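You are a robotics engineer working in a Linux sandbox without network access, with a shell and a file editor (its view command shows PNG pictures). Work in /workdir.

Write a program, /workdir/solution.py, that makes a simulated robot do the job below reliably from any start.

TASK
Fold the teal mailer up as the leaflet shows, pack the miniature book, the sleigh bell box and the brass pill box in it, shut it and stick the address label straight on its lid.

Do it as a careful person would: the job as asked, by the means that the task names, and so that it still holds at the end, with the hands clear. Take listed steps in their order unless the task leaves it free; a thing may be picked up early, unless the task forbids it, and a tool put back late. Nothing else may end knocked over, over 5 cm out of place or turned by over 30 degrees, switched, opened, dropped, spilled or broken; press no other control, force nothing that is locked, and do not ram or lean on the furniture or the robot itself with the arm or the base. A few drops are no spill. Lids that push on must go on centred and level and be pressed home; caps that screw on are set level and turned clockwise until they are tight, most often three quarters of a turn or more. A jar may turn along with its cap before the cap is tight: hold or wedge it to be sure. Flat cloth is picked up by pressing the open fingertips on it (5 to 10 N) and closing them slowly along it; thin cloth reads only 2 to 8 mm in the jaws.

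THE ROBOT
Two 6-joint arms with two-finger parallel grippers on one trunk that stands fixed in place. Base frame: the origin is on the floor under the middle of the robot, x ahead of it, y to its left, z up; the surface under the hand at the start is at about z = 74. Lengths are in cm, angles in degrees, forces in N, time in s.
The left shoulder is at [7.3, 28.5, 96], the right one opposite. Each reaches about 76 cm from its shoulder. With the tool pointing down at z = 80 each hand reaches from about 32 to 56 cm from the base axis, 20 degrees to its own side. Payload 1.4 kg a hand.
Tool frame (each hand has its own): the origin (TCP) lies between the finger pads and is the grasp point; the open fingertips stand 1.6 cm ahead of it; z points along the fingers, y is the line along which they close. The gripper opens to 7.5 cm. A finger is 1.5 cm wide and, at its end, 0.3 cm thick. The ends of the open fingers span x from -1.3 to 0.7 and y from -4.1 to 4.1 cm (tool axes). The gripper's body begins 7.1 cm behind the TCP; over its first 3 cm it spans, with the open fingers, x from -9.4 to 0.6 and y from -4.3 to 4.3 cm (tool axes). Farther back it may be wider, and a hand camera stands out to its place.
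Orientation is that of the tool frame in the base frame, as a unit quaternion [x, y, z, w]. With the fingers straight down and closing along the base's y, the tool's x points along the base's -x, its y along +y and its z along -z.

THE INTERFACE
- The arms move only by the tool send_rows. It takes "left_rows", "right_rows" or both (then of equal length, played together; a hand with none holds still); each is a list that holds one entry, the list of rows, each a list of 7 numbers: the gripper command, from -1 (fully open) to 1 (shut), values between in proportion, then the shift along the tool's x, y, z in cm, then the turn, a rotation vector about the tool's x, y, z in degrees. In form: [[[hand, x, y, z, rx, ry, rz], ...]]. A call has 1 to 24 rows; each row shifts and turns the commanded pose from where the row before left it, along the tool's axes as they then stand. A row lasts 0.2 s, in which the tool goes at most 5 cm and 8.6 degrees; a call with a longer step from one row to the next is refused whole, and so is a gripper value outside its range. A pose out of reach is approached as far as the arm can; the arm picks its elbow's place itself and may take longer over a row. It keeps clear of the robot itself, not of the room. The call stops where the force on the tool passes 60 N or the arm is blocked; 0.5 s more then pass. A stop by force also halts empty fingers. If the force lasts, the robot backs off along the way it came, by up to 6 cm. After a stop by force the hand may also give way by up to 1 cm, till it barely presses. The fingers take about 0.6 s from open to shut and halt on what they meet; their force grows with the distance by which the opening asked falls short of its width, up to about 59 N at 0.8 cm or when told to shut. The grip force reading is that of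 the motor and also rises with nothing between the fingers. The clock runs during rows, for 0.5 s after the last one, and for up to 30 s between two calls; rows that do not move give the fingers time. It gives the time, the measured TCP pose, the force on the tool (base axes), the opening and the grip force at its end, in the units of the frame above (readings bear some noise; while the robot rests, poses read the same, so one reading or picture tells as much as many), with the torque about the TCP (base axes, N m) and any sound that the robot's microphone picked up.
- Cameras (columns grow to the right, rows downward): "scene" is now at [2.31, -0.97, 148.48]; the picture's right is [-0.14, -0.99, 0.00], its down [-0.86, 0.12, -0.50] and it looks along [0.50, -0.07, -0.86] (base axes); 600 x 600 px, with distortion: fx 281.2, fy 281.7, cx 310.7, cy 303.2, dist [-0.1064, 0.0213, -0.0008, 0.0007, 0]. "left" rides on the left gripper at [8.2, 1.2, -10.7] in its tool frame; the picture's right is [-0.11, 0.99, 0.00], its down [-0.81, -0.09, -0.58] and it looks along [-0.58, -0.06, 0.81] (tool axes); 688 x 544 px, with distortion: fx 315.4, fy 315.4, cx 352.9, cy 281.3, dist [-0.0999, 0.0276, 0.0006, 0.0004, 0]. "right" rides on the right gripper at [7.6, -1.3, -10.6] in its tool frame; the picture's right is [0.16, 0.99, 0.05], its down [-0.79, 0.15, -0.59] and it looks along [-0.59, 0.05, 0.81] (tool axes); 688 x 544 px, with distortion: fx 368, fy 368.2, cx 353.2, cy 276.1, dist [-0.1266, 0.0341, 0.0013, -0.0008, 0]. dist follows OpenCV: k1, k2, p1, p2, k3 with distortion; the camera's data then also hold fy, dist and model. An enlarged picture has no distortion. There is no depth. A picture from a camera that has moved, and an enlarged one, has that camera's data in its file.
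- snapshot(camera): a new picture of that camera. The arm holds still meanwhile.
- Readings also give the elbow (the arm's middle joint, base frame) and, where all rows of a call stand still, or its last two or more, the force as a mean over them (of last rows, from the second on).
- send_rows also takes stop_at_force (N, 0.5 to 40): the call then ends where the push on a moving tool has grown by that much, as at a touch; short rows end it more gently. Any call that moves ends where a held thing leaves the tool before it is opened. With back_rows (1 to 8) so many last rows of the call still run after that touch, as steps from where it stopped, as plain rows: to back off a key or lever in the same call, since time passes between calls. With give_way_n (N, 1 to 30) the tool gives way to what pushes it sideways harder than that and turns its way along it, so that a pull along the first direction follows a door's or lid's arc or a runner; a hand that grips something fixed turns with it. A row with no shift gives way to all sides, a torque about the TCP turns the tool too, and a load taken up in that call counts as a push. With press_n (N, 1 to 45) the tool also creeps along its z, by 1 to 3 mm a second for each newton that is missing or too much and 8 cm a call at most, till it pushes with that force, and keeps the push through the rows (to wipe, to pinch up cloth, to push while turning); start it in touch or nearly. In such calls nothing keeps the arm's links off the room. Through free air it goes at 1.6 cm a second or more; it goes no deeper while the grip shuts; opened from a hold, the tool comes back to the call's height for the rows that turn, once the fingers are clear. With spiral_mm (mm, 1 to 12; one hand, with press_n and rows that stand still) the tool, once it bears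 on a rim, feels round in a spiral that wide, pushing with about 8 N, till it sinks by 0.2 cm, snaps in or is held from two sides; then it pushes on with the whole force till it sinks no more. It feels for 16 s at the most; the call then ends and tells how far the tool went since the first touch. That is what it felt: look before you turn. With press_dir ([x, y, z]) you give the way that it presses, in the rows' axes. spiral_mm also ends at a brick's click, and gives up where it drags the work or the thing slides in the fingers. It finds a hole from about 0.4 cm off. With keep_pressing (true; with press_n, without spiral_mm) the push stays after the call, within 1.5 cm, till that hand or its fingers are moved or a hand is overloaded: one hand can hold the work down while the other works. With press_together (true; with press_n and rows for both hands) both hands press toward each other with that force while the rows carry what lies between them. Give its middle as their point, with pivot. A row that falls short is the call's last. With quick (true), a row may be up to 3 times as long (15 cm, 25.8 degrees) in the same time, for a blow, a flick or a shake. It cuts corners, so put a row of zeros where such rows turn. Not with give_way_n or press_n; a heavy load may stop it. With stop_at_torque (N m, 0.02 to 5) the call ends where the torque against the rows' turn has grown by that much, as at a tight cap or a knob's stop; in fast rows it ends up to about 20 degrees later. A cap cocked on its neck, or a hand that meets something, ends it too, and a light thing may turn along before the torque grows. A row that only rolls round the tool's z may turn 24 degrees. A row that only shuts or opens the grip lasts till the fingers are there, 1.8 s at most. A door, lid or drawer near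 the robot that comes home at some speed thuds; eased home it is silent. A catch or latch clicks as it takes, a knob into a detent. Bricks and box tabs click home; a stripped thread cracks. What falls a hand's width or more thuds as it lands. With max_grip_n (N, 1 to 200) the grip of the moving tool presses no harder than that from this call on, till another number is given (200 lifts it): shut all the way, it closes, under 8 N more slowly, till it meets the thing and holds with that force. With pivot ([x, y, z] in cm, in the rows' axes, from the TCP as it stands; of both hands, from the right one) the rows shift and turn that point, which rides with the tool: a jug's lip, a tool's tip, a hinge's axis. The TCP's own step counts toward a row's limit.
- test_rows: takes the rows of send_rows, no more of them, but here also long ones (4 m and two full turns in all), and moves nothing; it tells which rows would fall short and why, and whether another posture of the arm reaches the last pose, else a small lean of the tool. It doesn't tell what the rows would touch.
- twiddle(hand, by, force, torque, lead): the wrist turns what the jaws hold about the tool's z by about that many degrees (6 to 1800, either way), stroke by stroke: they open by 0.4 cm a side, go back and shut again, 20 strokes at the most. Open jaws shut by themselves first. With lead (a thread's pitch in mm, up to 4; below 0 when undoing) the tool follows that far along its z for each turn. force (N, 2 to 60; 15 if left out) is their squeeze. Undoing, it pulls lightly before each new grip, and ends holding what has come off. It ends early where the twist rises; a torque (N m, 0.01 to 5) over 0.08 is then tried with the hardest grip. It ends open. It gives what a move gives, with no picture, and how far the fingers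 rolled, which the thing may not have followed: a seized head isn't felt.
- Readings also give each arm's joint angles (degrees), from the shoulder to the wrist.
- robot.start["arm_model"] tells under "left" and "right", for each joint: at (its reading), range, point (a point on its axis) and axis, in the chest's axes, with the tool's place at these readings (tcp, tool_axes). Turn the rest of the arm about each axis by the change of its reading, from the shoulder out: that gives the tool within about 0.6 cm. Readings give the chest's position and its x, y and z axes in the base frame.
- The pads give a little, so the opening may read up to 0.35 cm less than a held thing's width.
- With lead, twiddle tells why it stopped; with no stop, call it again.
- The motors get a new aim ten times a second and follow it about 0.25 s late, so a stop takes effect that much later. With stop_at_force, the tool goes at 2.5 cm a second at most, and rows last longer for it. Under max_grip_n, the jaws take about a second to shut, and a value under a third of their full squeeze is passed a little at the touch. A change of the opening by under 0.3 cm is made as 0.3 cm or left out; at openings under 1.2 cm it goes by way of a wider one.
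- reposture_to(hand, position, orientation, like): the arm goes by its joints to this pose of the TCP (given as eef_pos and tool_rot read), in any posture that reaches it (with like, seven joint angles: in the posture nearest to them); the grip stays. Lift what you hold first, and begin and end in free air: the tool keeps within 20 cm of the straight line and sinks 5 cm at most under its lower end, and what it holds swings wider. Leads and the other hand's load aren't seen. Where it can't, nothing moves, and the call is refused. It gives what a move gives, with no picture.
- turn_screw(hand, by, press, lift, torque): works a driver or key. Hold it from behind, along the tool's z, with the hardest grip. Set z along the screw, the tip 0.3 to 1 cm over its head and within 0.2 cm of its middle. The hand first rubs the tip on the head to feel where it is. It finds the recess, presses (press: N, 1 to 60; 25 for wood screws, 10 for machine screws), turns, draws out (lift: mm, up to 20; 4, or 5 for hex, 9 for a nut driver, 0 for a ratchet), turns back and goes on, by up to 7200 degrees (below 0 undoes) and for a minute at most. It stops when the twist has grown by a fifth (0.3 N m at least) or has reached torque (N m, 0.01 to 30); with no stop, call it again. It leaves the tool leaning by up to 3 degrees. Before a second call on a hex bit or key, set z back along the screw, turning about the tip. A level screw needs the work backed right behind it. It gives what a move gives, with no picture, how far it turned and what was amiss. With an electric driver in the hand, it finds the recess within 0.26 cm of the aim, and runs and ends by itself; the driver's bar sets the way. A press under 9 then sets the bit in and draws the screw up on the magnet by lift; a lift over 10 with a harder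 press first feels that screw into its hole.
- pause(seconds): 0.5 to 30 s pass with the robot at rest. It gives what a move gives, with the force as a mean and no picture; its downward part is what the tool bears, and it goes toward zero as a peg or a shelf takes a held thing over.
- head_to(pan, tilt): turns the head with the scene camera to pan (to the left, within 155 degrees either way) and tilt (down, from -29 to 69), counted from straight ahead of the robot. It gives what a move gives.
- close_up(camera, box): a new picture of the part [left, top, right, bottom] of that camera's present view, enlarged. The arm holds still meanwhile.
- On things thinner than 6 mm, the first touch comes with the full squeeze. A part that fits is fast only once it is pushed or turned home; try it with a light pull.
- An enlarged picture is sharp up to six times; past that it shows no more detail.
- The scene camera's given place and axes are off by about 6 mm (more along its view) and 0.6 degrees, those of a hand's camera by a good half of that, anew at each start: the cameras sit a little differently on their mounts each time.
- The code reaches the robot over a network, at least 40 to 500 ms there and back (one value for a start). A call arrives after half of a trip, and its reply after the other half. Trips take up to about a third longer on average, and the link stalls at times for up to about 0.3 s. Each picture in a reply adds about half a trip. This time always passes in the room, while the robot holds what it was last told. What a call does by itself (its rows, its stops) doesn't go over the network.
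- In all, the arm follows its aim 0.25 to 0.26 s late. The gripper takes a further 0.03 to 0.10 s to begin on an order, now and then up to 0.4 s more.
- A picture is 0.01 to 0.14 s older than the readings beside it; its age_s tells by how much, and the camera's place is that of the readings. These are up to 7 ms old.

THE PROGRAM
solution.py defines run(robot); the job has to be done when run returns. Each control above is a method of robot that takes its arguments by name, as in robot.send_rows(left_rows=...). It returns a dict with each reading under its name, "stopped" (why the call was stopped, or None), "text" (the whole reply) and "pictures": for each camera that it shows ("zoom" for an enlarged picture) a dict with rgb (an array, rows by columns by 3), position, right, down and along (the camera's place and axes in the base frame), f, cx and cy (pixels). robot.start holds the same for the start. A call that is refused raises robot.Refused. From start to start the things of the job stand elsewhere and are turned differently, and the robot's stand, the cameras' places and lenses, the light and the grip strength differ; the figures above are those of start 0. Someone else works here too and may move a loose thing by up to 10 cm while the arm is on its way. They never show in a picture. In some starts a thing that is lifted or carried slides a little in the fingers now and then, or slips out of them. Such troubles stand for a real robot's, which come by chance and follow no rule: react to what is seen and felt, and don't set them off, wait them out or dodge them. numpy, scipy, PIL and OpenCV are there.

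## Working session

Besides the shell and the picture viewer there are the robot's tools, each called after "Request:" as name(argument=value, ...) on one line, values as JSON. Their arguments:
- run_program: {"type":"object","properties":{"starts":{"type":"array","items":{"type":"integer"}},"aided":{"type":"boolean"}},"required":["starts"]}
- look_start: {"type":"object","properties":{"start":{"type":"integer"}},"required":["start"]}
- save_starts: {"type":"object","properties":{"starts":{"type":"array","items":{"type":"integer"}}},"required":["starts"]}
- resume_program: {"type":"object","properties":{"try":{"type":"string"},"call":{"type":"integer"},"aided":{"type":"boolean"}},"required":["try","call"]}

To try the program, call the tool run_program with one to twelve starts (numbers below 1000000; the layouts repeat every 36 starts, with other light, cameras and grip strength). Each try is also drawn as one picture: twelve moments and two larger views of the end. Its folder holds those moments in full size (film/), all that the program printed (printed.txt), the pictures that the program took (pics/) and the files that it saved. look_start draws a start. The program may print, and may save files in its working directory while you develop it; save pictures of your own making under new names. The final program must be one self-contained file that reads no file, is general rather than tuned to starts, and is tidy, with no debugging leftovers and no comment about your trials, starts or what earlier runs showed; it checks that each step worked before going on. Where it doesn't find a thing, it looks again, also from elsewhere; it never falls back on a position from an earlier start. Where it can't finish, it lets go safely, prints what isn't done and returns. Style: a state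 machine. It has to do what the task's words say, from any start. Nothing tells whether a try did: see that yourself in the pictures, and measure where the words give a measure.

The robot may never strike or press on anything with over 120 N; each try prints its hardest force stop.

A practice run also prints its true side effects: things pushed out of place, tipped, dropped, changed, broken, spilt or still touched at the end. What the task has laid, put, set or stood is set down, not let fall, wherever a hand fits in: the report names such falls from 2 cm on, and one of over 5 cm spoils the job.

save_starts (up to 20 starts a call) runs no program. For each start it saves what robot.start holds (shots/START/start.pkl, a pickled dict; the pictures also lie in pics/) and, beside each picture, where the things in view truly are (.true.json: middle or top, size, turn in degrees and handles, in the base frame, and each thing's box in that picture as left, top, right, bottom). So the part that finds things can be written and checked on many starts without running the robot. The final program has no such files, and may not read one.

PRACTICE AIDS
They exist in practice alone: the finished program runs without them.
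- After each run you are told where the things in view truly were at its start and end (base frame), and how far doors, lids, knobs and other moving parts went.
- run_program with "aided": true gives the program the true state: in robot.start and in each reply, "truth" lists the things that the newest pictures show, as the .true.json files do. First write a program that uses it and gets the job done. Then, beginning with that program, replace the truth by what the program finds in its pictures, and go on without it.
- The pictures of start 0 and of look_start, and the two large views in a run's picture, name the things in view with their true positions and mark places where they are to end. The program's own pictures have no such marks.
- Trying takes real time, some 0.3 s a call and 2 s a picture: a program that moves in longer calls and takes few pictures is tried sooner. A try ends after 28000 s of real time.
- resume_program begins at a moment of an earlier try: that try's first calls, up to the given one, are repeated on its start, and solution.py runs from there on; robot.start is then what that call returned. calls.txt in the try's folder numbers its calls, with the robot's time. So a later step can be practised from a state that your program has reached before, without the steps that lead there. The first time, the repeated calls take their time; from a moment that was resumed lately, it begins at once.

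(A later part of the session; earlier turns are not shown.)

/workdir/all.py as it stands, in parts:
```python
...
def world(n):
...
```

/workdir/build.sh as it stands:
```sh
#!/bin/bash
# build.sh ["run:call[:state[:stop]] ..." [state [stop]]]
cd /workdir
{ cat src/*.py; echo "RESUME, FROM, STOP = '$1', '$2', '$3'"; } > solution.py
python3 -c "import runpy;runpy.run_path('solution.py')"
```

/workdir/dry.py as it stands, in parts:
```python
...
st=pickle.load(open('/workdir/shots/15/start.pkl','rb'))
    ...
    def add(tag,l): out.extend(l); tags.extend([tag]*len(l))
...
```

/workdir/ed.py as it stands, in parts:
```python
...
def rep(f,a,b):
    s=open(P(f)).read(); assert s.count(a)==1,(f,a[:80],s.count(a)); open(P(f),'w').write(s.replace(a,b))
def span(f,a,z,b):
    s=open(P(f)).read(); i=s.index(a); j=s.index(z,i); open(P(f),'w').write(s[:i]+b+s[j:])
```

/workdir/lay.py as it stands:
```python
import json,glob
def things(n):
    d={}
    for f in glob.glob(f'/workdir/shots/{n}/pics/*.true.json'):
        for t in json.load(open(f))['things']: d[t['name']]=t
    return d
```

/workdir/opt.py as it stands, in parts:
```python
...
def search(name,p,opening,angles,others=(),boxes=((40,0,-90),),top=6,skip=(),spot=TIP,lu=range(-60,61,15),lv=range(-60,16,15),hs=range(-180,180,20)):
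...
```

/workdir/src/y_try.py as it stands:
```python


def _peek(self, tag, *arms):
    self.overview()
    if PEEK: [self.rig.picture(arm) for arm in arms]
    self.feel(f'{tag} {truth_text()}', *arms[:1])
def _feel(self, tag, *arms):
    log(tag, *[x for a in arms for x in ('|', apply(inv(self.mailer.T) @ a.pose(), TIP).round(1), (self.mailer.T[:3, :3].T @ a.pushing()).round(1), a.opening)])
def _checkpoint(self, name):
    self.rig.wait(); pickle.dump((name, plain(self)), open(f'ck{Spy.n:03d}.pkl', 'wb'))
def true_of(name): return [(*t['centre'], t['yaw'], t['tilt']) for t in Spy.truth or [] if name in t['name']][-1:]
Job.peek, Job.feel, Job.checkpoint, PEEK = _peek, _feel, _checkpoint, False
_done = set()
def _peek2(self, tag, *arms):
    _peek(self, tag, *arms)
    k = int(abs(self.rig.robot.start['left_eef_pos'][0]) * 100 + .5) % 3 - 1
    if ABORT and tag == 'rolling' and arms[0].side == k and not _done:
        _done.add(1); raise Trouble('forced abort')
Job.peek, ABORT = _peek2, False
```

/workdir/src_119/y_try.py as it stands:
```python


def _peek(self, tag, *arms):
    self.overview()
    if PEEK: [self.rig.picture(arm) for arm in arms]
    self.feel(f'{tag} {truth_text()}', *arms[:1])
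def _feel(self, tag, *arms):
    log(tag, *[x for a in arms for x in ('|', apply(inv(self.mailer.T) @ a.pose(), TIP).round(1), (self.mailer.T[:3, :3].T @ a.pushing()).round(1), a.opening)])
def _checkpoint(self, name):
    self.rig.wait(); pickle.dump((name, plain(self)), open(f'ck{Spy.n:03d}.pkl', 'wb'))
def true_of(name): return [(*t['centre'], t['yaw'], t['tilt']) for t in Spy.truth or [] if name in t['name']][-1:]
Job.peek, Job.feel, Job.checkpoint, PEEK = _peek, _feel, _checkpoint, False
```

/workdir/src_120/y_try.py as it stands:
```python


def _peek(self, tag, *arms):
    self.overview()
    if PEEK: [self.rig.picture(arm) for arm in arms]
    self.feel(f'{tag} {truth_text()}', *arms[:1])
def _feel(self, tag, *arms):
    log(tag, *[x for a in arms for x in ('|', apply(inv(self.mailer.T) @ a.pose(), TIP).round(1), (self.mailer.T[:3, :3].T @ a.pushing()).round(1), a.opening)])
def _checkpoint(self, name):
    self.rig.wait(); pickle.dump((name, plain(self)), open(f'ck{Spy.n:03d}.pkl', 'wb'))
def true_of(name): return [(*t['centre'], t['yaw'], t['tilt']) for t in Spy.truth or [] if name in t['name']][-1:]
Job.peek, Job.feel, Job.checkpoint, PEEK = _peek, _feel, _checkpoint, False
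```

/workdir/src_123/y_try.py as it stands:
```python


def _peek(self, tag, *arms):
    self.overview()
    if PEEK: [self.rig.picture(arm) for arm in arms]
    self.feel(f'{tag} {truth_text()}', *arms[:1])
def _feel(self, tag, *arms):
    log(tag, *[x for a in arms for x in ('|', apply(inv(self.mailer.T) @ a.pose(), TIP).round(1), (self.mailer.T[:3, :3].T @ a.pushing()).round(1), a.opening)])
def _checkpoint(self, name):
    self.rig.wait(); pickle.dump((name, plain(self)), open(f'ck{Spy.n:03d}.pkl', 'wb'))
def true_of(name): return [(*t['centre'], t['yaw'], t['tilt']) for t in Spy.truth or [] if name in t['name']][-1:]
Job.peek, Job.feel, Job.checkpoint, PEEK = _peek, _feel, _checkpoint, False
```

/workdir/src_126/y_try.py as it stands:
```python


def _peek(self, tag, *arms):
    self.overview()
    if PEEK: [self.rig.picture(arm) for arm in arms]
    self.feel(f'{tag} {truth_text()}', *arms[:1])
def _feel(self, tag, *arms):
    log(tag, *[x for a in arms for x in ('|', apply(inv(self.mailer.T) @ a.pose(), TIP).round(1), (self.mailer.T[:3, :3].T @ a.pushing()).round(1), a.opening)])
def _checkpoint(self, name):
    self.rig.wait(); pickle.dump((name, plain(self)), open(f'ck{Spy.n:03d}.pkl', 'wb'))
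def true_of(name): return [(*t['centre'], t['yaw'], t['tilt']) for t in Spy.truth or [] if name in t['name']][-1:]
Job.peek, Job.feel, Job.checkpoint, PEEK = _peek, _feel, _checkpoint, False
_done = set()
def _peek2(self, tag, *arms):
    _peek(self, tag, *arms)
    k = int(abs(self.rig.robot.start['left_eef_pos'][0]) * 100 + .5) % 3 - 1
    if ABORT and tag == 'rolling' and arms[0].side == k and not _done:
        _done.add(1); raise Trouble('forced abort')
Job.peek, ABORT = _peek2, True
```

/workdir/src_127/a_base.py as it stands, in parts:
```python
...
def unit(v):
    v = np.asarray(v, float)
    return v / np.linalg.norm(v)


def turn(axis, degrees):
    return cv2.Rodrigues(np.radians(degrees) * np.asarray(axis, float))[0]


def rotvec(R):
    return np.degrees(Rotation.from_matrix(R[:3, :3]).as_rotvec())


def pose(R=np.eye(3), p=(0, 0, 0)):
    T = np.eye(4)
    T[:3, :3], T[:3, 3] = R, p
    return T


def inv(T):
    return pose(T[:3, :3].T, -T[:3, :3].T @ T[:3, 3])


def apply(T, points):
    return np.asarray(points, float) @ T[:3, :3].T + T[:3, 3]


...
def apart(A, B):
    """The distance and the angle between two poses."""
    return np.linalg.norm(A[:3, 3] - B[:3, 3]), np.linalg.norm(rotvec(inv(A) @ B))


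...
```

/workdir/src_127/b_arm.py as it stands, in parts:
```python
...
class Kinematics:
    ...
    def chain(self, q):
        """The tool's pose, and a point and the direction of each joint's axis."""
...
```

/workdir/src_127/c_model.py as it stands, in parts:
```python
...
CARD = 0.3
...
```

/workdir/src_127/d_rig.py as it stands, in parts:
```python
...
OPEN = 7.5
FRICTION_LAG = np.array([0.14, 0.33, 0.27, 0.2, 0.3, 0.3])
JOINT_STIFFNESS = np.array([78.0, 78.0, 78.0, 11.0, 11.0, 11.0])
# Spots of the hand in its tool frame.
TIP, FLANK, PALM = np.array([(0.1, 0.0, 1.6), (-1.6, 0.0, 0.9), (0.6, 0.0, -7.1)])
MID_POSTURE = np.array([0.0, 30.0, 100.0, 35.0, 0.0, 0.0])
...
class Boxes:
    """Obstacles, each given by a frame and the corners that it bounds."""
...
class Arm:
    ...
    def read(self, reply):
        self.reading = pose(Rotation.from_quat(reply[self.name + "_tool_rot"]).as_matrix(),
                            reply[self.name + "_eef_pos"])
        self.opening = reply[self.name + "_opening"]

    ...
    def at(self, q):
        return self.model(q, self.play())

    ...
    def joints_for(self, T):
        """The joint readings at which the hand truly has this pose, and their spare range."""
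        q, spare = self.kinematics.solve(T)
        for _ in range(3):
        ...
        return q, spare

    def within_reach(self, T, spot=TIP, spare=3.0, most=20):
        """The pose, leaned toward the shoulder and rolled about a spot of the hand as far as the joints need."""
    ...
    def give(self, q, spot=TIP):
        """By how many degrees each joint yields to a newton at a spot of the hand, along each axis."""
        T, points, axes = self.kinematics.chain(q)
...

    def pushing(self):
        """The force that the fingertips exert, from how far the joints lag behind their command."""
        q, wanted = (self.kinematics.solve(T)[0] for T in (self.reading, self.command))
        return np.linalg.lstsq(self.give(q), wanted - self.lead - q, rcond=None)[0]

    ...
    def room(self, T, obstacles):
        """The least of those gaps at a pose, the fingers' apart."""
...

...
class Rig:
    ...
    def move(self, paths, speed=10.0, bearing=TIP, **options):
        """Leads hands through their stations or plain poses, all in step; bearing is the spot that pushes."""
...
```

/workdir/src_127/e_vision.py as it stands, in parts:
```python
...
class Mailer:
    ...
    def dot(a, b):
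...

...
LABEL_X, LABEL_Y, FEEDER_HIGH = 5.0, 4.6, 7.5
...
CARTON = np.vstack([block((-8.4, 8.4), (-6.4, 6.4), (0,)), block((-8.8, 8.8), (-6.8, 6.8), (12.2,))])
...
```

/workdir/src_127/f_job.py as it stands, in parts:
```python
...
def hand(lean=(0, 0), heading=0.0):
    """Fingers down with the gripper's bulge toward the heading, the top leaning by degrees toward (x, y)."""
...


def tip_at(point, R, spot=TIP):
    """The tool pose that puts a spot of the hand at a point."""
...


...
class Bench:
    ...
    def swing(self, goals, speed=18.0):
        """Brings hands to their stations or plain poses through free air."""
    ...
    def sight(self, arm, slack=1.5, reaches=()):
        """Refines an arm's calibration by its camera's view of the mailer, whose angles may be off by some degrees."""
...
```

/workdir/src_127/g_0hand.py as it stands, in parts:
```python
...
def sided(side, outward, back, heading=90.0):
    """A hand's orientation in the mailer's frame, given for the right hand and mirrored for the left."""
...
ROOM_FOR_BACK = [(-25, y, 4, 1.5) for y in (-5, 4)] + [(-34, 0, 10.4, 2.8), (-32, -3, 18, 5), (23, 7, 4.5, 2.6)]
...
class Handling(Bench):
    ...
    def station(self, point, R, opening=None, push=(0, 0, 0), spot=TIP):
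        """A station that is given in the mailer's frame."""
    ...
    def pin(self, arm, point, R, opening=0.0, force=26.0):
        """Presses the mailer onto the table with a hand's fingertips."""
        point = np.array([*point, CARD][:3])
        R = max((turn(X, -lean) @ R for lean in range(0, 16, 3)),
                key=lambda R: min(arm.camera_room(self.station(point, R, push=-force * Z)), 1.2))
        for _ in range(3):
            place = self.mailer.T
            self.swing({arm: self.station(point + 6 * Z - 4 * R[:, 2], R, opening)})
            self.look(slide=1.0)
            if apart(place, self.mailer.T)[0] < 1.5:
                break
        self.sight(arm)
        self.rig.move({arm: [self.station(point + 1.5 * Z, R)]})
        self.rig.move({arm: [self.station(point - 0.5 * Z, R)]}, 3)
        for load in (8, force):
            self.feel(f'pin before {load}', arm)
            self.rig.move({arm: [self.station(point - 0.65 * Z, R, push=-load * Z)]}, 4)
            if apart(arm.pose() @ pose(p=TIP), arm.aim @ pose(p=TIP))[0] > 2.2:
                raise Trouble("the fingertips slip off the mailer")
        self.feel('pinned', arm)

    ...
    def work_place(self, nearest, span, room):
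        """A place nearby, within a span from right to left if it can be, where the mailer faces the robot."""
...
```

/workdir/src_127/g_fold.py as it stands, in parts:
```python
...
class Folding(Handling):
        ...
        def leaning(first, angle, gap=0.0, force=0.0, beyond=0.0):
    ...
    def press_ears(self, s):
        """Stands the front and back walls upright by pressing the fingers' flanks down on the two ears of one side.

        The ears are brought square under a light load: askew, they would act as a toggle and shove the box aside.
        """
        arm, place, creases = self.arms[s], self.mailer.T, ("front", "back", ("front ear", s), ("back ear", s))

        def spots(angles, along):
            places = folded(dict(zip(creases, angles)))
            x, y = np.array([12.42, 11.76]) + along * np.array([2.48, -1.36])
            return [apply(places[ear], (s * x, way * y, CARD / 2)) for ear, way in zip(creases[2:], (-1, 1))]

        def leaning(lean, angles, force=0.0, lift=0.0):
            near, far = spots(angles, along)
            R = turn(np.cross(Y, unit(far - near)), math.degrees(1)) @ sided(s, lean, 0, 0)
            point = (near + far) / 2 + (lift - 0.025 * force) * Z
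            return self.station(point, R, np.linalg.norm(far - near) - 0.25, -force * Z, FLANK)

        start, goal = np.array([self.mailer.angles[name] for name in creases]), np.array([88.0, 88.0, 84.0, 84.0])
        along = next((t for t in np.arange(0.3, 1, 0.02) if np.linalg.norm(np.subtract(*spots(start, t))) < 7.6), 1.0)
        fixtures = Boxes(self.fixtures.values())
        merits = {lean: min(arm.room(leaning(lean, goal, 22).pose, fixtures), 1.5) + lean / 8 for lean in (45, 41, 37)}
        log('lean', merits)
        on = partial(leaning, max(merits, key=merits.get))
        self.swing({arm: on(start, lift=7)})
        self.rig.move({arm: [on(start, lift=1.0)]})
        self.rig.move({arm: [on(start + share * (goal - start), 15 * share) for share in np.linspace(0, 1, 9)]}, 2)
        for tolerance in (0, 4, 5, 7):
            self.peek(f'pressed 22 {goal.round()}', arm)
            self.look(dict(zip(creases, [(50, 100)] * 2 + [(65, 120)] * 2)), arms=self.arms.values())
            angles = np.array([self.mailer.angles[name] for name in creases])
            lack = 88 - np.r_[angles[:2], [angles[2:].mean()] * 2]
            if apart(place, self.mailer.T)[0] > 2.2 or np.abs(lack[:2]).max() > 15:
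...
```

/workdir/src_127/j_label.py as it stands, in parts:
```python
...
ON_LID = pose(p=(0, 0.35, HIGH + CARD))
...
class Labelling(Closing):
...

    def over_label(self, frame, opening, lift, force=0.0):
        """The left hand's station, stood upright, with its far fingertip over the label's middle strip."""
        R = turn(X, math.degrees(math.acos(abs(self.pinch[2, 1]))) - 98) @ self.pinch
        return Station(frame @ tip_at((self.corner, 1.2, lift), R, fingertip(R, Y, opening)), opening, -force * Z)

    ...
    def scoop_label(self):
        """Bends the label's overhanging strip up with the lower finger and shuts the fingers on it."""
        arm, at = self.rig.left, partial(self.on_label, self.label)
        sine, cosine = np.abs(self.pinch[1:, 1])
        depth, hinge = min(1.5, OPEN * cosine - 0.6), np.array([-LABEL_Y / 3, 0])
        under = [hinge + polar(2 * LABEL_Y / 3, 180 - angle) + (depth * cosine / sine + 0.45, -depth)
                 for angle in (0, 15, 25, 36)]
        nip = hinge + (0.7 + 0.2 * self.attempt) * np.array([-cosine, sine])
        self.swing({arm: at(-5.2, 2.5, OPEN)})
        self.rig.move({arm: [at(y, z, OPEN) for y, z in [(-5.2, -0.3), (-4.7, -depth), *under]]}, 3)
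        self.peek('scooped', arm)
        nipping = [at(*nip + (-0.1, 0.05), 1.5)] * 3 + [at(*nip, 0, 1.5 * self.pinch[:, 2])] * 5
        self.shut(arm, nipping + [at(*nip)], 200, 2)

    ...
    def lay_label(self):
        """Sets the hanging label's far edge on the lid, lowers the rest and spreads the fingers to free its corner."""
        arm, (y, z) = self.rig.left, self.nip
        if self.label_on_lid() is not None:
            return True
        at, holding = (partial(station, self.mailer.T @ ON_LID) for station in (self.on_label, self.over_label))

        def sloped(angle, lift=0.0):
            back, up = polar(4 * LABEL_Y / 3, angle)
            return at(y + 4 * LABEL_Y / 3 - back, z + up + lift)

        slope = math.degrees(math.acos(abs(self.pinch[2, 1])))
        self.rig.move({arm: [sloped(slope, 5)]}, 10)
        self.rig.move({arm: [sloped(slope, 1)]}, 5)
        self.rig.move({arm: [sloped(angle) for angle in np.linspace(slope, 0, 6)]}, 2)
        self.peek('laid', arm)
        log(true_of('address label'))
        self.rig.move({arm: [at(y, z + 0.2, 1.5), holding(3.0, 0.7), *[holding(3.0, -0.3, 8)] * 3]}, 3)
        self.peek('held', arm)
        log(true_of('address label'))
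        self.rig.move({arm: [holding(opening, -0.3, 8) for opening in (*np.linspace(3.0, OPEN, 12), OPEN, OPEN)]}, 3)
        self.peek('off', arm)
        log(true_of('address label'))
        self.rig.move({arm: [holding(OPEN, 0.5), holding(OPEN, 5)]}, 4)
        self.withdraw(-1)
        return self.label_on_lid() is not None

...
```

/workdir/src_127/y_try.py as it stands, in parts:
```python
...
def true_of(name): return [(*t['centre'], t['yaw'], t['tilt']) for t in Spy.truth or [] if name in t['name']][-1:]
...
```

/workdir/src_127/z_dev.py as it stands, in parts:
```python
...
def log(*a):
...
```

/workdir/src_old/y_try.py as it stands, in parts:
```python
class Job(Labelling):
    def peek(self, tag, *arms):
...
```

View /workdir/pics/m.png

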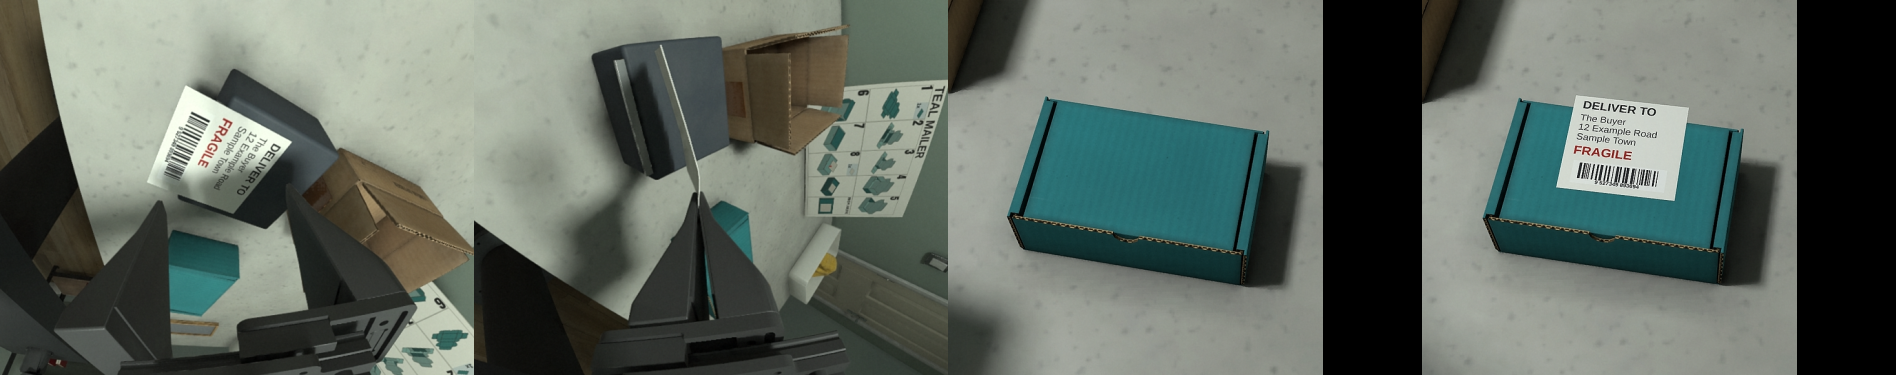

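```bash
cd /workdir && ./build.sh && cat > pinlag.py <<'E'
from all import *
import re,glob
j,r=world(34)
def lag(x,y,yaw,point,R,force,arm=None):
    arm=arm or j.rig.left
    j.mailer.T=pose(turn(Z,yaw),(x,y,74)); st=j.station(np.array([*point,CARD-.65]),R,push=-force*Z)
    q=arm.joints_for(arm.within_reach(st.pose))[0]; d=arm.give(q)@st.push
    return np.r_[apart(arm.kinematics.chain(q)[0],arm.kinematics.chain(q+d)[0])].round(1), d.round(1), q.round()
j.fixtures['carton']=(j.fixtures['carton'][0],CARTON*(1.07,1.09,1))
g=j.work_place(39.5,(-3,5),ROOM_FOR_BACK); print(g[:2,3],rotvec(g)[2])
print(lag(*g[:2,3],rotvec(g)[2],(-5,17),hand((-25,-28),75),26))
seen=set()
for f in sorted(glob.glob('runs/1[12]*/log.txt')):
    t=open(f).read(); m=re.search(r"STATE lift the lid's wing *\n\[\d+\] LOOK \[ *([-\d.]+) +([-\d.]+) *\] ([-\d.]+)",t)
    if m:
        p=tuple(map(float,m.groups())); L=lag(*p,(-5,17),hand((-25,-28),75),26)
        seen.add((L[0][0],f[5:-8],p,str(L)))
for s in sorted(seen)[-10:]: print(*s[1:])
print(sorted(seen)[0],sorted(seen)[len(seen)//2])
for n,a in dict(crease=((-3,-7.8),hand((-22,-10),30),22),front=((1,4.5),hand((-40,-3),75),24),back=((-4,-1),hand((-25,-22),85),26),back2=((-21.8,-.6),hand((-17,0),0),30),ears=((-2.5,-1),sided(-1,0,-25),26)).items(): print(n,lag(41,-12,-90,*a))
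E
python3 pinlag.py
```

```text
[ 39.5 -12. ] -89.99999999999999
(array([22.5, 34.8]), array([ 0. , 11.6,  6.8, 16.3, -3.4,  1.7]), array([-33.,  70.,  54.,  19.,   5., -20.]))
116_start12 (44.3, -3.4, -93.3) (array([21.8, 33.3]), array([ 0. , 11.6,  6.7, 14.8, -5.3,  1.7]), array([-23.,  74.,  45.,  26.,  13.,  -9.]))
122_start12 (44.2, -3.3, -92.7) (array([21.8, 33.3]), array([ 0. , 11.5,  6.7, 14.9, -5.2,  1.7]), array([-23.,  73.,  47.,  24.,  13., -10.]))
123_start12 (44.3, -3.4, -93.2) (array([21.8, 33.3]), array([ 0. , 11.6,  6.7, 14.8, -5.3,  1.7]), array([-23.,  74.,  45.,  25.,  13.,  -9.]))
117_start12 (44.6, -3.4, -93.8) (array([21.9, 33.3]), array([ 0. , 11.7,  6.8, 14.7, -5.4,  1.7]), array([-23.,  76.,  41.,  28.,  13.,  -9.]))
118_start12 (44.4, -3.4, -93.3) (array([21.9, 33.3]), array([ 0. , 11.6,  6.7, 14.8, -5.3,  1.7]), array([-23.,  75.,  44.,  26.,  13.,  -9.]))
119_start12 (44.4, -3.4, -93.8) (array([21.9, 33.3]), array([ 0. , 11.6,  6.8, 14.7, -5.3,  1.7]), array([-24.,  75.,  43.,  27.,  13.,  -9.]))
126_start37 (39.1, -10.0, -89.5) (array([21.9, 34.2]), array([ 0. , 11.3,  6.7, 16.2, -3.6,  1.7]), array([-32.,  65.,  63.,  15.,   6., -19.]))
117_start34 (37.6, -11.3, -95.0) (array([22. , 34.1]), array([ 0. , 11.4,  6.7, 15.9, -4. ,  1.7]), array([-34.,  68.,  57.,  18.,   8., -17.]))
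111_start34 (37.7, -11.5, -94.6) (array([22.1, 34.2]), array([ 0. , 11.4,  6.7, 15.9, -3.9,  1.7]), array([-34.,  69.,  56.,  18.,   7., -17.]))
118_start34 (37.6, -11.5, -95.5) (array([22.1, 34.2]), array([ 0. , 11.5,  6.7, 15.9, -4. ,  1.7]), array([-34.,  69.,  55.,  19.,   8., -17.]))
(np.float64(16.0), '115_start11', (38.6, 16.8, -87.5), '(array([16. , 26.9]), array([ 0. ,  9.1,  5.3, 11.9, -7.5,  1.7]), array([-1., 48., 97.,  4., 22.,  5.]))') (np.float64(20.0), '119_start2', (39.3, -2.0, -91.3), '(array([20. , 32.1]), array([ 0. , 10.5,  6.2, 15.1, -4.9,  1.7]), array([-24.,  59.,  77.,   9.,  11., -11.]))')
crease (array([11.5, 18.7]), array([ 0. ,  7.4,  4.3,  7.1, -1.2,  0.2]), array([-54.,  47.,  94.,  15.,   5.,   5.]))
front (array([17.3, 26. ]), array([  0. ,   9.8,   5.4,   9.2, -11.8,   3.4]), array([-37.,  70.,  57.,  24.,  29., -29.]))
back (array([17.9, 30.3]), array([ 0. ,  9.3,  5.6, 15. , -4.2,  2.3]), array([-44.,  47., 100.,   0.,   3., -40.]))
back2 (array([10. , 15.5]), array([ 0. ,  8.3,  4.6,  2.5, -1.4, -0. ]), array([-29.,  40., 104.,  27.,  15.,  60.]))
ears (array([13.9, 20.8]), array([ 0. ,  9.6,  5.2,  5.7,  3.7, -0. ]), array([-52.,  59.,  68.,  37., -20., -50.]))
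```

```bash
cd /workdir && cat > roll.py <<'E'
from all import *
j,r=world(34); arm=j.rig.left; print(arm.kinematics.range)
for y in (-3,-7,-10,-12,-14):
  j.mailer.T=pose(turn(Z,-90),(41,y,74))
  print(y,[(lean,sw,*[int(arm.joints_for(j.station((-8.3,0,z),turn(Z,sw)@sided(-1,lean,0,0)).pose)[0][5]) for z in (6,13)]) for lean in (45,37) for sw in (0,-8,-16)])
E
python3 roll.py; grep -h -A3 "STATE roll the right side over" runs/1[12]*/log.txt | grep -o "^\[[0-9]*\] LOOK \[[^]]*\] [-0-9.]* front" | sed -E 's/.*LOOK \[ *//; s/\]//' | sort -k2 -n | head -12
```

```text
[[-148.  173.]
 [ -88.  118.]
 [   2.  175.]
 [ -88.   88.]
 [ -88.   88.]
 [-118.  118.]]
-3 [(45, 0, -109, -109), (45, -8, -97, -97), (45, -16, -86, -86), (37, 0, -109, -109), (37, -8, -99, -99), (37, -16, -89, -89)]
-7 [(45, 0, -116, -116), (45, -8, -105, -105), (45, -16, -93, -93), (37, 0, -116, -116), (37, -8, -106, -106), (37, -16, -95, -95)]
-10 [(45, 0, -122, -122), (45, -8, -110, -110), (45, -16, -98, -98), (37, 0, -121, -121), (37, -8, -110, -110), (37, -16, -100, -100)]
-12 [(45, 0, -125, -125), (45, -8, -114, -114), (45, -16, -102, -102), (37, 0, -124, -124), (37, -8, -113, -113), (37, -16, -103, -103)]
-14 [(45, 0, -128, -128), (45, -8, -117, -117), (45, -16, -105, -105), (37, 0, -127, -127), (37, -8, -116, -116), (37, -16, -106, -106)]
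41.8 -12.2 -89.2 front
42.  -12.1 -89.0 front
40.2 -11.9 -88.9 front
40.2 -11.9 -89.4 front
40.2 -11.9 -89.7 front
40.6 -11.6 -90.0 front
40.6 -11.6 -90.4 front
41.6 -6.8 -91.3 front
40.7 -6.6 -90.6 front
40.1 -6.3 -89.8 front
40.3 -6.3 -91.0 front
40.5 -6.2 -90.1 front
```

```bash
cd /workdir && cat > e.py <<'E'
from ed import *
rep('d_rig','''    def pushing(self):
''','''    def hardest_push(self, T):
        """The downward force at a pose beyond which the command leads so far that the arm counts as blocked."""
        q = self.joints_for(T)[0]
        return LONGEST_LEAD / apart(self.at(q), self.at(q - self.give(q) @ Z))[0]

    def pushing(self):
''')
rep('d_rig','''JOINT_STIFFNESS = np.array([78.0, 78.0, 78.0, 11.0, 11.0, 11.0])
''','''JOINT_STIFFNESS = np.array([78.0, 78.0, 78.0, 11.0, 11.0, 11.0])
LONGEST_LEAD = 21.0
''')
rep('g_0hand','''        self.sight(arm)
        self.rig.move({arm: [self.station(point + 1.5 * Z, R)]})
        self.rig.move({arm: [self.station(point - 0.5 * Z, R)]}, 3)
        for load in (8, force):''','''        self.sight(arm)
        self.rig.move({arm: [self.station(point + 1.5 * Z, R)]})
        self.rig.move({arm: [self.station(point - 0.5 * Z, R)]}, 3)
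        for load in (8, min(force, arm.hardest_push(arm.aim))):''')
span('g_fold','        def leaning(lean, angles, force','        self.swing({arm: on(start, lift=7)})','''        def leaning(lean, swerve, angles, force=0.0, lift=0.0):
            near, far = spots(angles, along)
            R = turn(np.cross(Y, unit(far - near)), math.degrees(1)) @ turn(Z, s * swerve) @ sided(s, lean, 0, 0)
            point = (near + far) / 2 + (lift - 0.025 * force) * Z
            return self.station(point, R, np.linalg.norm(far - near) - 0.25, -force * Z, FLANK)

        def merit(turns):
            rooms = [arm.room(leaning(*turns, angles, 22).pose, fixtures) for angles in (start, goal)]
            return min(1.5, *rooms) + np.dot(turns, (0.12, -0.1))

        start, goal = np.array([self.mailer.angles[name] for name in creases]), np.array([88.0, 88.0, 84.0, 84.0])
        along = next((t for t in np.arange(0.3, 1, 0.02) if np.linalg.norm(np.subtract(*spots(start, t))) < 7.6), 1.0)
        on = partial(leaning, *max(product((45, 41, 37), range(0, 15, 2)), key=merit))
        log('lean', on.args, merit(on.args))
''')
rep('g_fold','''("front", "back", ("front ear", s), ("back ear", s))

        def spots''','''("front", "back", ("front ear", s), ("back ear", s))
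        fixtures = Boxes(self.fixtures.values())

        def spots''')
rep('j_label','''    def over_label(self, frame, opening, lift, force=0.0):''','''    def over_label(self, frame, opening, lift, force=0.0, y=1.2):''')
rep('j_label','''tip_at((self.corner, 1.2, lift), R''','''tip_at((self.corner, y, lift), R''')
span('j_label',"        self.rig.move({arm: [at(y, z + 0.2, 1.5), holding(3.0, 0.7)","        self.rig.move({arm: [holding(OPEN, 0.5)",'''        if 'b' in VARIANT:
            self.rig.move({arm: [at(y, z - 0.3, 0, -4 * Z)] * 4}, 2)
            self.peek('pressed', arm)
            log(true_of('address label'))
            z = apply(inv(self.mailer.T @ ON_LID) @ arm.pose(), TIP)[2]
        if 'c' in VARIANT:
            radius = math.hypot(y + LABEL_Y / 3, self.nip[1])
            self.rig.move({arm: [holding(0.0, radius - 0.3, 4, -LABEL_Y / 3)]}, 3)
            self.peek('upright', arm)
            log(true_of('address label'))
            holding = partial(holding, y=-0.8)
            self.rig.move({arm: [holding(1.5, -0.3, 4)] * 3 + [holding(1.5, -0.3, 8)] * 2}, 3)
            first = 1.5
        else:
            self.rig.move({arm: [at(y, z + 0.2, 1.5), holding(3.0, 0.7), *[holding(3.0, -0.3, 8)] * 3]}, 3)
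            first = 3.0
        self.peek('held', arm)
        log(true_of('address label'))
        self.rig.move({arm: [holding(opening, -0.3, 8) for opening in (*np.linspace(first, OPEN, 12), OPEN, OPEN)]}, 3)
        self.peek('off', arm)
        log(true_of('address label'))
''')
E
python3 e.py; echo "VARIANT = 'b'; PEEK = True" >> src/y_try.py; ls runs/126_start56/ck6*; sed -n '672p;688p' runs/126_start56/calls.txt; ./build.sh "126_start56:672" && python3 rp.py 126_start133 336 "press_ears(-1)" 2>&1 | head -2; python3 rp.py 126_start37 $(grep -m1 "STATE roll the right" runs/126_start37/log.txt | tr -dc 0-9) "press_ears(-1)" 2>&1 | head -1; python3 all.py "[34]"; sed -i 's/self.shut(arm, nipping + \[at(\*nip)\], 200, 2)/self.rig.move({arm: nipping}, 2, max_grip_n=200) if "o" in VARIANT else self.shut(arm, nipping + [at(*nip)], 200, 2)/' src/j_label.py; sed -i "s/^VARIANT = 'b'/VARIANT = 'ob'/" src/y_try.py; ./build.sh "126_start56:672"
```

```text
runs/126_start56/ck601.pkl
runs/126_start56/ck609.pkl
runs/126_start56/ck650.pkl
runs/126_start56/ck672.pkl
runs/126_start56/ck688.pkl
672 1535.2 s pause
688 1567.0 s pause
  log lean (37, 0) 5.9399999999999995
['press_ears', 'move'] left 11 [40.43 15.4   9.69  6.49] [[22.7, 29.2, 118.8], [38.1, 28.8, 98.8], [38.7, 28.8, 91.5]] [ -1.  34. 123.  19.  37. -97.] 1.4050812702094087
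  log lean (45, 0) 6.8999999999999995
34 (40,-12,-90) (40,-12,-90) (40,-12,-90) E(40,-19,-90) ['[ 40. -12.  98.] 2.5', '[35.  5. 93.] 1.9'] (40,-12,-90) (40,-23,-90) (40,-6,-87) (40,-6,-87) (42,0,-103)
   d the right wing: chest=2.1(Lcam:1975)
   shut the lid: chest=1.8(Lcam:1235)
```

Request:
resume_program(try="126_start56", call=672, aided=true)

```text
start 56: the program ran to its end; ended at 1665 s after 56 calls; force stops 0; side effects: none; picture: runs/128_start56/film.png
truly, at the start (base frame, cm): teal mailer middle [45.1, -0.3, 74.3], turned -69.0 degrees; miniature book middle [41.9, -32.5, 75.7], turned -178.0 degrees; teal mailer inside top [45.5, -0.2, 74.5], turned -69.0 degrees; sleigh bell box middle [57.2, -36.9, 75.9], turned 88.0 degrees; brass pill box middle [49.4, -32.5, 75.6], turned 61.0 degrees; address label middle [35.0, 37.6, 81.7], turned -113.0 degrees; label feeder middle [38.4, 36.1, 77.9], turned -113.0 degrees; teal mailer left inner wall middle [38.2, 18.3, 74.3], turned to 0.0 degrees (shut 90.0, open 0.0); mailing carton front flap middle [57.8, 27.6, 83.9], turned to 6.0 degrees (shut -90.0, open 60.0); mailing carton left flap middle [61.1, 37.9, 83.5], turned to 7.0 degrees (shut -90.0, open 60.0); order tray middle [49.2, -34.7, 74.8], turned -92.0 degrees; teal mailer left wall top middle [39.4, 15.1, 74.3], turned to 0.0 degrees (shut 90.0, open 0.0); teal mailer left outer wall middle [40.6, 11.8, 74.3], turned to -0.0 degrees (shut 90.0, open 0.0); teal mailer left front ear middle [32.5, 7.9, 74.3], turned to -0.0 degrees (shut 90.0, open 0.0); teal mailer left back ear middle [49.2, 14.1, 74.3], turned to 0.0 degrees (shut 90.0, open 0.0); mailing carton middle [63.9, 29.8, 77.3], turned -71.0 degrees
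truly, at the end (base frame, cm): teal mailer middle [43.0, 5.8, 74.3], turned -99.0 degrees; address label middle [43.5, 6.1, 80.6], turned -100.0 degrees; label feeder middle [38.5, 36.1, 77.9], turned -114.0 degrees; order tray middle [49.3, -34.7, 74.8], turned -92.0 degrees; mailing carton left flap middle [61.1, 37.9, 83.5], turned to 7.0 degrees (shut -90.0, open 60.0); mailing carton front flap middle [57.8, 27.6, 83.9], turned to 6.0 degrees (shut -90.0, open 60.0); teal mailer left wall top middle [44.6, 15.2, 80.6], turned to 89.6 degrees (shut 90.0, open 0.0); teal mailer left front ear middle [41.3, 15.7, 77.4], turned to 89.8 degrees (shut 90.0, open 0.0); teal mailer left outer wall middle [44.6, 15.5, 77.5], turned to 89.6 degrees (shut 90.0, open 0.0); teal mailer left inner wall middle [44.5, 14.8, 77.5], turned to 89.8 degrees (shut 90.0, open 0.0); teal mailer left lid wing middle [44.5, 14.2, 78.0], turned to 93.4 degrees (shut 90.0, open 0.0)
truly, parts that move: teal mailer left inner wall turns from 90 (shut) to 0 (open) degrees: 0 at the start, -0.1 to 107.4 on the way, 89.8 at the end; mailing carton front flap turns from -90 (shut) to 60 (open) degrees: 6 at the start, 6 to 6 on the way, 6 at the end; mailing carton left flap turns from -90 (shut) to 60 (open) degrees: 7 at the start, 7 to 7 on the way, 7 at the end; teal mailer left wall top turns from 90 (shut) to 0 (open) degrees: 0 at the start, -0.1 to 99.1 on the way, 89.6 at the end; teal mailer left outer wall turns from 90 (shut) to 0 (open) degrees: -0 at the start, -2 to 90.4 on the way, 89.6 at the end; teal mailer left front ear turns from 90 (shut) to 0 (open) degrees: -0 at the start, -2.2 to 161.2 on the way, 89.8 at the end; teal mailer left back ear turns from 90 (shut) to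 0 (open) degrees: 0 at the start, -3 to 157.1 on the way, 89.8 at the end; teal mailer back wall turns from 90 (shut) to 0 (open) degrees: -0 at the start, -0 to 91.2 on the way, 90.8 at the end
```

```bash
cd /workdir; ./lx 128_start56 672 730 150 | sed 's/lid=9. tuck=8. //'; ls runs/128_start56/*.jpg | tr '\n' ' ' | sed 's#runs/128_start56/##g'; sed -i "s/^VARIANT = '[a-z]*'/VARIANT = 'oc'/" src/y_try.py; ./build.sh "126_start56:672::press"
```

```text
[672] STATE peel the label 
[674] on lid [-3.63 -1.96 6.61] -3.0 0.18 [(35.0, 37.6, 81.7, -113.0, 0)]
[675] label [34.76 37.9 80.9 ] -114.0 0.72 [(35.0, 37.6, 81.7, -113.0, 0)]
[678] label [34.83 38.23 80.9 ] -113.5 0.45
[678] pinch (0, -1, 50, 0) 1.6
[682] scooped tuck=88 Wl=93 @42.1,5.9,-98 | [-33.5 -10.3 10.1] [0. -0.7 1. ] 7.45
[683] nip -2.5 0.64 0.04
[684] peel 6 [-3.04 -2.52 0.91] 0.04 [0.53 0.13 0.7 ]
[685] peel 12 [-2.81 -2.48 1.12] 0.04 [1.37 -0.02 0.86]
[686] peel 18 [-2.57 -2.47 1.32] 0.04 [2.29 -0.42 0.31]
[688] peeled 184.0 91.0 89.0 [(33.6, 38.1, 88.0, -120.0, 59)] [(38.5, 36.1, 77.9, -114.0, 0)]
[689] STATE lay the label on the lid 
[691] on lid [-3.53 -1.97 6.61] -3.0 0.18 [(33.6, 38.1, 88.0, -120.0, 59)]
[696] laid Wr=93 @42.1,5.9,-99 | [-3.3 -2.2 7.1] [-0.3 -1.9 1.7] 0.04
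[696] [(42.6, 6.2, 81.7, -99.0, 2)]
[699] pressed Wr=93 @42.1,6.0,-99 | [-3.4 -2.2 6.9] [0.6 0.4 -4.3] 0.04
[699] [(42.6, 6.2, 81.6, -99.0, 2)]
[702] held Wl=93 Wr=93 @42.2,5.9,-99 | [-3.5 -0.3 6.3] [0.1 -0.1 -7.2] 3.0
[702] [(42.7, 5.9, 82.0, -100.0, 2)]
[705] off Wl=93 Wr=93 @43.0,5.8,-99 | [-3.3 -1.6 6.6] [-0.3 -0.6 -6.9] 7.49
[705] [(43.5, 6.1, 80.6, -100.0, 2)]
[709] on lid [-0.3 0.16 6.61] -1.0 0.72 [(43.5, 6.1, 80.6, -100.0, 2)]
[710] STATE press the label down straight 
[712] on lid [-0.3 0.16 6.61] -1.0 0.72 [(43.5, 6.1, 80.6, -100.0, 2)]
[722] on lid [-0.3 0.16 6.61] -1.0 0.71 [(43.5, 6.1, 80.6, -100.0, 2)]
[725] teal above 0.0 Wl=93 Wr=93 @43.0,5.8,-99
[728] END cpu 5.55
p673_s.jpg p674_s.jpg p675_s.jpg p678_l.jpg p681_s.jpg p682_l.jpg p688_l.jpg p690_s.jpg p691_s.jpg p695_s.jpg p696_l.jpg p698_s.jpg p699_l.jpg p701_s.jpg p702_l.jpg p704_s.jpg p705_l.jpg p708_s.jpg p709_s.jpg p711_s.jpg p712_s.jpg p721_s.jpg p722_s.jpg p725_r.jpg p727_s.jpg 
```

Request:
resume_program(try="126_start56", call=672, aided=true)

```text
start 56: the program ran to its end; ended at 1606 s after 38 calls; force stops 0; side effects: none; picture: runs/129_start56/film.png
truly, at the start (base frame, cm): teal mailer middle [45.1, -0.3, 74.3], turned -69.0 degrees; miniature book middle [41.9, -32.5, 75.7], turned -178.0 degrees; teal mailer inside top [45.5, -0.2, 74.5], turned -69.0 degrees; sleigh bell box middle [57.2, -36.9, 75.9], turned 88.0 degrees; brass pill box middle [49.4, -32.5, 75.6], turned 61.0 degrees; address label middle [35.0, 37.6, 81.7], turned -113.0 degrees; label feeder middle [38.4, 36.1, 77.9], turned -113.0 degrees; teal mailer left inner wall middle [38.2, 18.3, 74.3], turned to 0.0 degrees (shut 90.0, open 0.0); mailing carton front flap middle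 [57.8, 27.6, 83.9], turned to 6.0 degrees (shut -90.0, open 60.0); mailing carton left flap middle [61.1, 37.9, 83.5], turned to 7.0 degrees (shut -90.0, open 60.0); order tray middle [49.2, -34.7, 74.8], turned -92.0 degrees; teal mailer left wall top middle [39.4, 15.1, 74.3], turned to 0.0 degrees (shut 90.0, open 0.0); teal mailer left outer wall middle [40.6, 11.8, 74.3], turned to -0.0 degrees (shut 90.0, open 0.0); teal mailer left front ear middle [32.5, 7.9, 74.3], turned to -0.0 degrees (shut 90.0, open 0.0); teal mailer left back ear middle [49.2, 14.1, 74.3], turned to 0.0 degrees (shut 90.0, open 0.0); mailing carton middle [63.9, 29.8, 77.3], turned -71.0 degrees
truly, at the end (base frame, cm): teal mailer middle [43.5, 5.6, 74.3], turned -101.0 degrees; address label middle [43.9, 6.0, 80.6], turned -102.0 degrees; label feeder middle [38.4, 36.1, 77.9], turned -114.0 degrees; order tray middle [49.3, -34.7, 74.8], turned -92.0 degrees; mailing carton left flap middle [61.1, 37.9, 83.5], turned to 7.0 degrees (shut -90.0, open 60.0); mailing carton front flap middle [57.8, 27.6, 83.9], turned to 6.0 degrees (shut -90.0, open 60.0); teal mailer left wall top middle [45.4, 14.9, 80.6], turned to 89.6 degrees (shut 90.0, open 0.0); teal mailer left front ear middle [42.1, 15.5, 77.4], turned to 89.8 degrees (shut 90.0, open 0.0); teal mailer left outer wall middle [45.4, 15.2, 77.5], turned to 89.6 degrees (shut 90.0, open 0.0); teal mailer left inner wall middle [45.3, 14.5, 77.5], turned to 89.8 degrees (shut 90.0, open 0.0); teal mailer left lid wing middle [45.3, 14.0, 78.0], turned to 93.4 degrees (shut 90.0, open 0.0)
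truly, parts that move: teal mailer left inner wall turns from 90 (shut) to 0 (open) degrees: 0 at the start, 0 to 89.8 on the way, 89.8 at the end; mailing carton front flap turns from -90 (shut) to 60 (open) degrees: 6 at the start, 6 to 6 on the way, 6 at the end; mailing carton left flap turns from -90 (shut) to 60 (open) degrees: 7 at the start, 7 to 7 on the way, 7 at the end; teal mailer left wall top turns from 90 (shut) to 0 (open) degrees: 0 at the start, 0 to 89.6 on the way, 89.6 at the end; teal mailer left outer wall turns from 90 (shut) to 0 (open) degrees: -0 at the start, -0 to 89.6 on the way, 89.6 at the end; teal mailer left front ear turns from 90 (shut) to 0 (open) degrees: -0 at the start, -0 to 90 on the way, 89.8 at the end; teal mailer left back ear turns from 90 (shut) to 0 (open) degrees: 0 at the start, 0 to 0 on the way, 0 at the end; teal mailer left lid wing turns from 90 (shut) to 0 (open) degrees: 93.4 at the start, 93.4 to 93.4 on the way, 93.4 at the end
```

```bash
cd /workdir; cat > lv <<'E'
#!/bin/bash
cd /workdir; awk '/STATE lay the label/{f=1} f||/ nip /' runs/$1/log.txt | sed -E 's/ +/ /g; s/(lid|tuck|Wl|Wr)=[0-9]+ //g' | grep -v "STATE\|END" | cut -c1-110
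E
cat > setv <<'E'
#!/bin/bash
cd /workdir; sed -i "s/^VARIANT = '[a-z]*'/VARIANT = '$1'/" src/y_try.py; ./build.sh "126_start56:672::press"
E
chmod +x lv setv; ./lv 129_start56; cat > e.py <<'E'
from ed import *
rep('j_label','''        arm, (y, z) = self.rig.left, self.nip
''','''        if 'w' in VARIANT: self.nip = self.nip + (0.7, 0.7)
        arm, (y, z) = self.rig.left, self.nip
''')
E
python3 e.py; sed -i 's/PEEK = True/PEEK = False/' src/y_try.py; ./setv w
```

```text
[683] nip -2.47 0.6 0.04
[690] LOOK [42. 6.4] -98.1 350/425 | true @42.1,5.9,-98
[691] on lid [-3.63 -1.96 6.61] -3.0 0.18 [(33.6, 38.1, 88.0, -120.0, 59)]
[696] laid @42.1,5.9,-99 | [-3.3 -2.2 7. ] [-0.2 -1.4 1.4] 0.04
[696] [(42.5, 6.2, 81.7, -99.0, 2)]
[699] upright @42.2,5.9,-99 | [-3.3 -0.9 7.4] [ 0.1 -0.6 -3.7] 0.04
[699] [(42.6, 5.8, 82.0, -99.0, 2)]
[702] held @42.3,5.8,-99 | [-3.5 -1.6 6.2] [ 0. 0.4 -7.4] 1.52
[702] [(42.7, 6.0, 81.9, -99.0, 2)]
[705] off @43.6,5.6,-101 | [-3.3 -3.2 6.5] [-0.6 -1.5 -5.6] 7.49
[705] [(43.9, 5.9, 80.6, -102.0, 2)]
[708] LOOK [43.4 6. ] -101.1 345/410 | true @43.5,5.6,-101
[709] on lid [-0.3 0.05 6.61] 0.0 0.71 [(43.9, 6.0, 80.6, -102.0, 2)]
```

Request:
resume_program(try="126_start56", call=672, aided=true)

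```text
start 56: the program ran to its end; ended at 1604 s after 32 calls; force stops 0; side effects: none; picture: runs/130_start56/film.png
truly, at the start (base frame, cm): teal mailer middle [45.1, -0.3, 74.3], turned -69.0 degrees; miniature book middle [41.9, -32.5, 75.7], turned -178.0 degrees; teal mailer inside top [45.5, -0.2, 74.5], turned -69.0 degrees; sleigh bell box middle [57.2, -36.9, 75.9], turned 88.0 degrees; brass pill box middle [49.4, -32.5, 75.6], turned 61.0 degrees; address label middle [35.0, 37.6, 81.7], turned -113.0 degrees; label feeder middle [38.4, 36.1, 77.9], turned -113.0 degrees; teal mailer left inner wall middle [38.2, 18.3, 74.3], turned to 0.0 degrees (shut 90.0, open 0.0); mailing carton front flap middle [57.8, 27.6, 83.9], turned to 6.0 degrees (shut -90.0, open 60.0); mailing carton left flap middle [61.1, 37.9, 83.5], turned to 7.0 degrees (shut -90.0, open 60.0); order tray middle [49.2, -34.7, 74.8], turned -92.0 degrees; teal mailer left wall top middle [39.4, 15.1, 74.3], turned to 0.0 degrees (shut 90.0, open 0.0); teal mailer left outer wall middle [40.6, 11.8, 74.3], turned to -0.0 degrees (shut 90.0, open 0.0); teal mailer left front ear middle [32.5, 7.9, 74.3], turned to -0.0 degrees (shut 90.0, open 0.0); teal mailer left back ear middle [49.2, 14.1, 74.3], turned to 0.0 degrees (shut 90.0, open 0.0); mailing carton middle [63.9, 29.8, 77.3], turned -71.0 degrees
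truly, at the end (base frame, cm): teal mailer middle [42.9, 5.9, 74.3], turned -100.0 degrees; address label middle [43.1, 6.4, 80.6], turned -99.0 degrees; label feeder middle [38.4, 36.1, 77.9], turned -114.0 degrees; order tray middle [49.3, -34.7, 74.8], turned -92.0 degrees; mailing carton left flap middle [61.1, 37.9, 83.5], turned to 7.0 degrees (shut -90.0, open 60.0); mailing carton front flap middle [57.8, 27.6, 83.9], turned to 6.0 degrees (shut -90.0, open 60.0); teal mailer left wall top middle [44.5, 15.3, 80.6], turned to 89.6 degrees (shut 90.0, open 0.0); teal mailer left front ear middle [41.3, 15.8, 77.4], turned to 89.8 degrees (shut 90.0, open 0.0); teal mailer left outer wall middle [44.6, 15.6, 77.5], turned to 89.6 degrees (shut 90.0, open 0.0); teal mailer left inner wall middle [44.5, 14.9, 77.5], turned to 89.8 degrees (shut 90.0, open 0.0); teal mailer left lid wing middle [44.5, 14.3, 78.0], turned to 93.4 degrees (shut 90.0, open 0.0)
truly, parts that move: teal mailer left inner wall turns from 90 (shut) to 0 (open) degrees: 0 at the start, 0 to 89.8 on the way, 89.8 at the end; mailing carton front flap turns from -90 (shut) to 60 (open) degrees: 6 at the start, 6 to 6 on the way, 6 at the end; mailing carton left flap turns from -90 (shut) to 60 (open) degrees: 7 at the start, 7 to 7 on the way, 7 at the end; teal mailer left wall top turns from 90 (shut) to 0 (open) degrees: 0 at the start, 0 to 89.6 on the way, 89.6 at the end; teal mailer left outer wall turns from 90 (shut) to 0 (open) degrees: -0 at the start, -0 to 89.6 on the way, 89.6 at the end; teal mailer left front ear turns from 90 (shut) to 0 (open) degrees: -0 at the start, -0 to 90 on the way, 89.8 at the end; teal mailer left back ear turns from 90 (shut) to 0 (open) degrees: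 0 at the start, 0 to 0 on the way, 0 at the end; teal mailer left lid wing turns from 90 (shut) to 0 (open) degrees: 93.4 at the start, 93.4 to 93.4 on the way, 93.4 at the end
```

```bash
cd /workdir && ./lv 130_start56; ./setv wb
```

```text
[683] nip -2.27 0.3 0.0
[690] LOOK [42. 6.4] -98.1 350/425 | true @42.1,5.9,-98
[691] on lid [-3.63 -1.96 6.61] -3.0 0.18 [(33.6, 38.3, 88.3, -119.0, 59)]
[695] laid @42.1,5.9,-98 | [-3.4 -1.3 7.5] [ 0.2 -0.2 -0. ] 0.0
[695] [(43.1, 6.4, 82.2, -98.0, 9)]
[697] held @42.1,6.0,-98 | [-3.5 -0.1 6.3] [ 0.1 0. -7.4] 3.0
[697] [(42.3, 6.1, 82.0, -98.0, 2)]
[699] off @42.9,5.9,-100 | [-3.3 -1.5 6.6] [-0.4 -0.8 -6.7] 7.49
[699] [(43.1, 6.4, 80.6, -100.0, 2)]
[702] LOOK [42.8 6.3] -99.5 341/445 | true @42.9,5.9,-100
[703] on lid [-0.4 -0.15 6.61] 0.0 0.71 [(43.1, 6.4, 80.6, -99.0, 2)]
```

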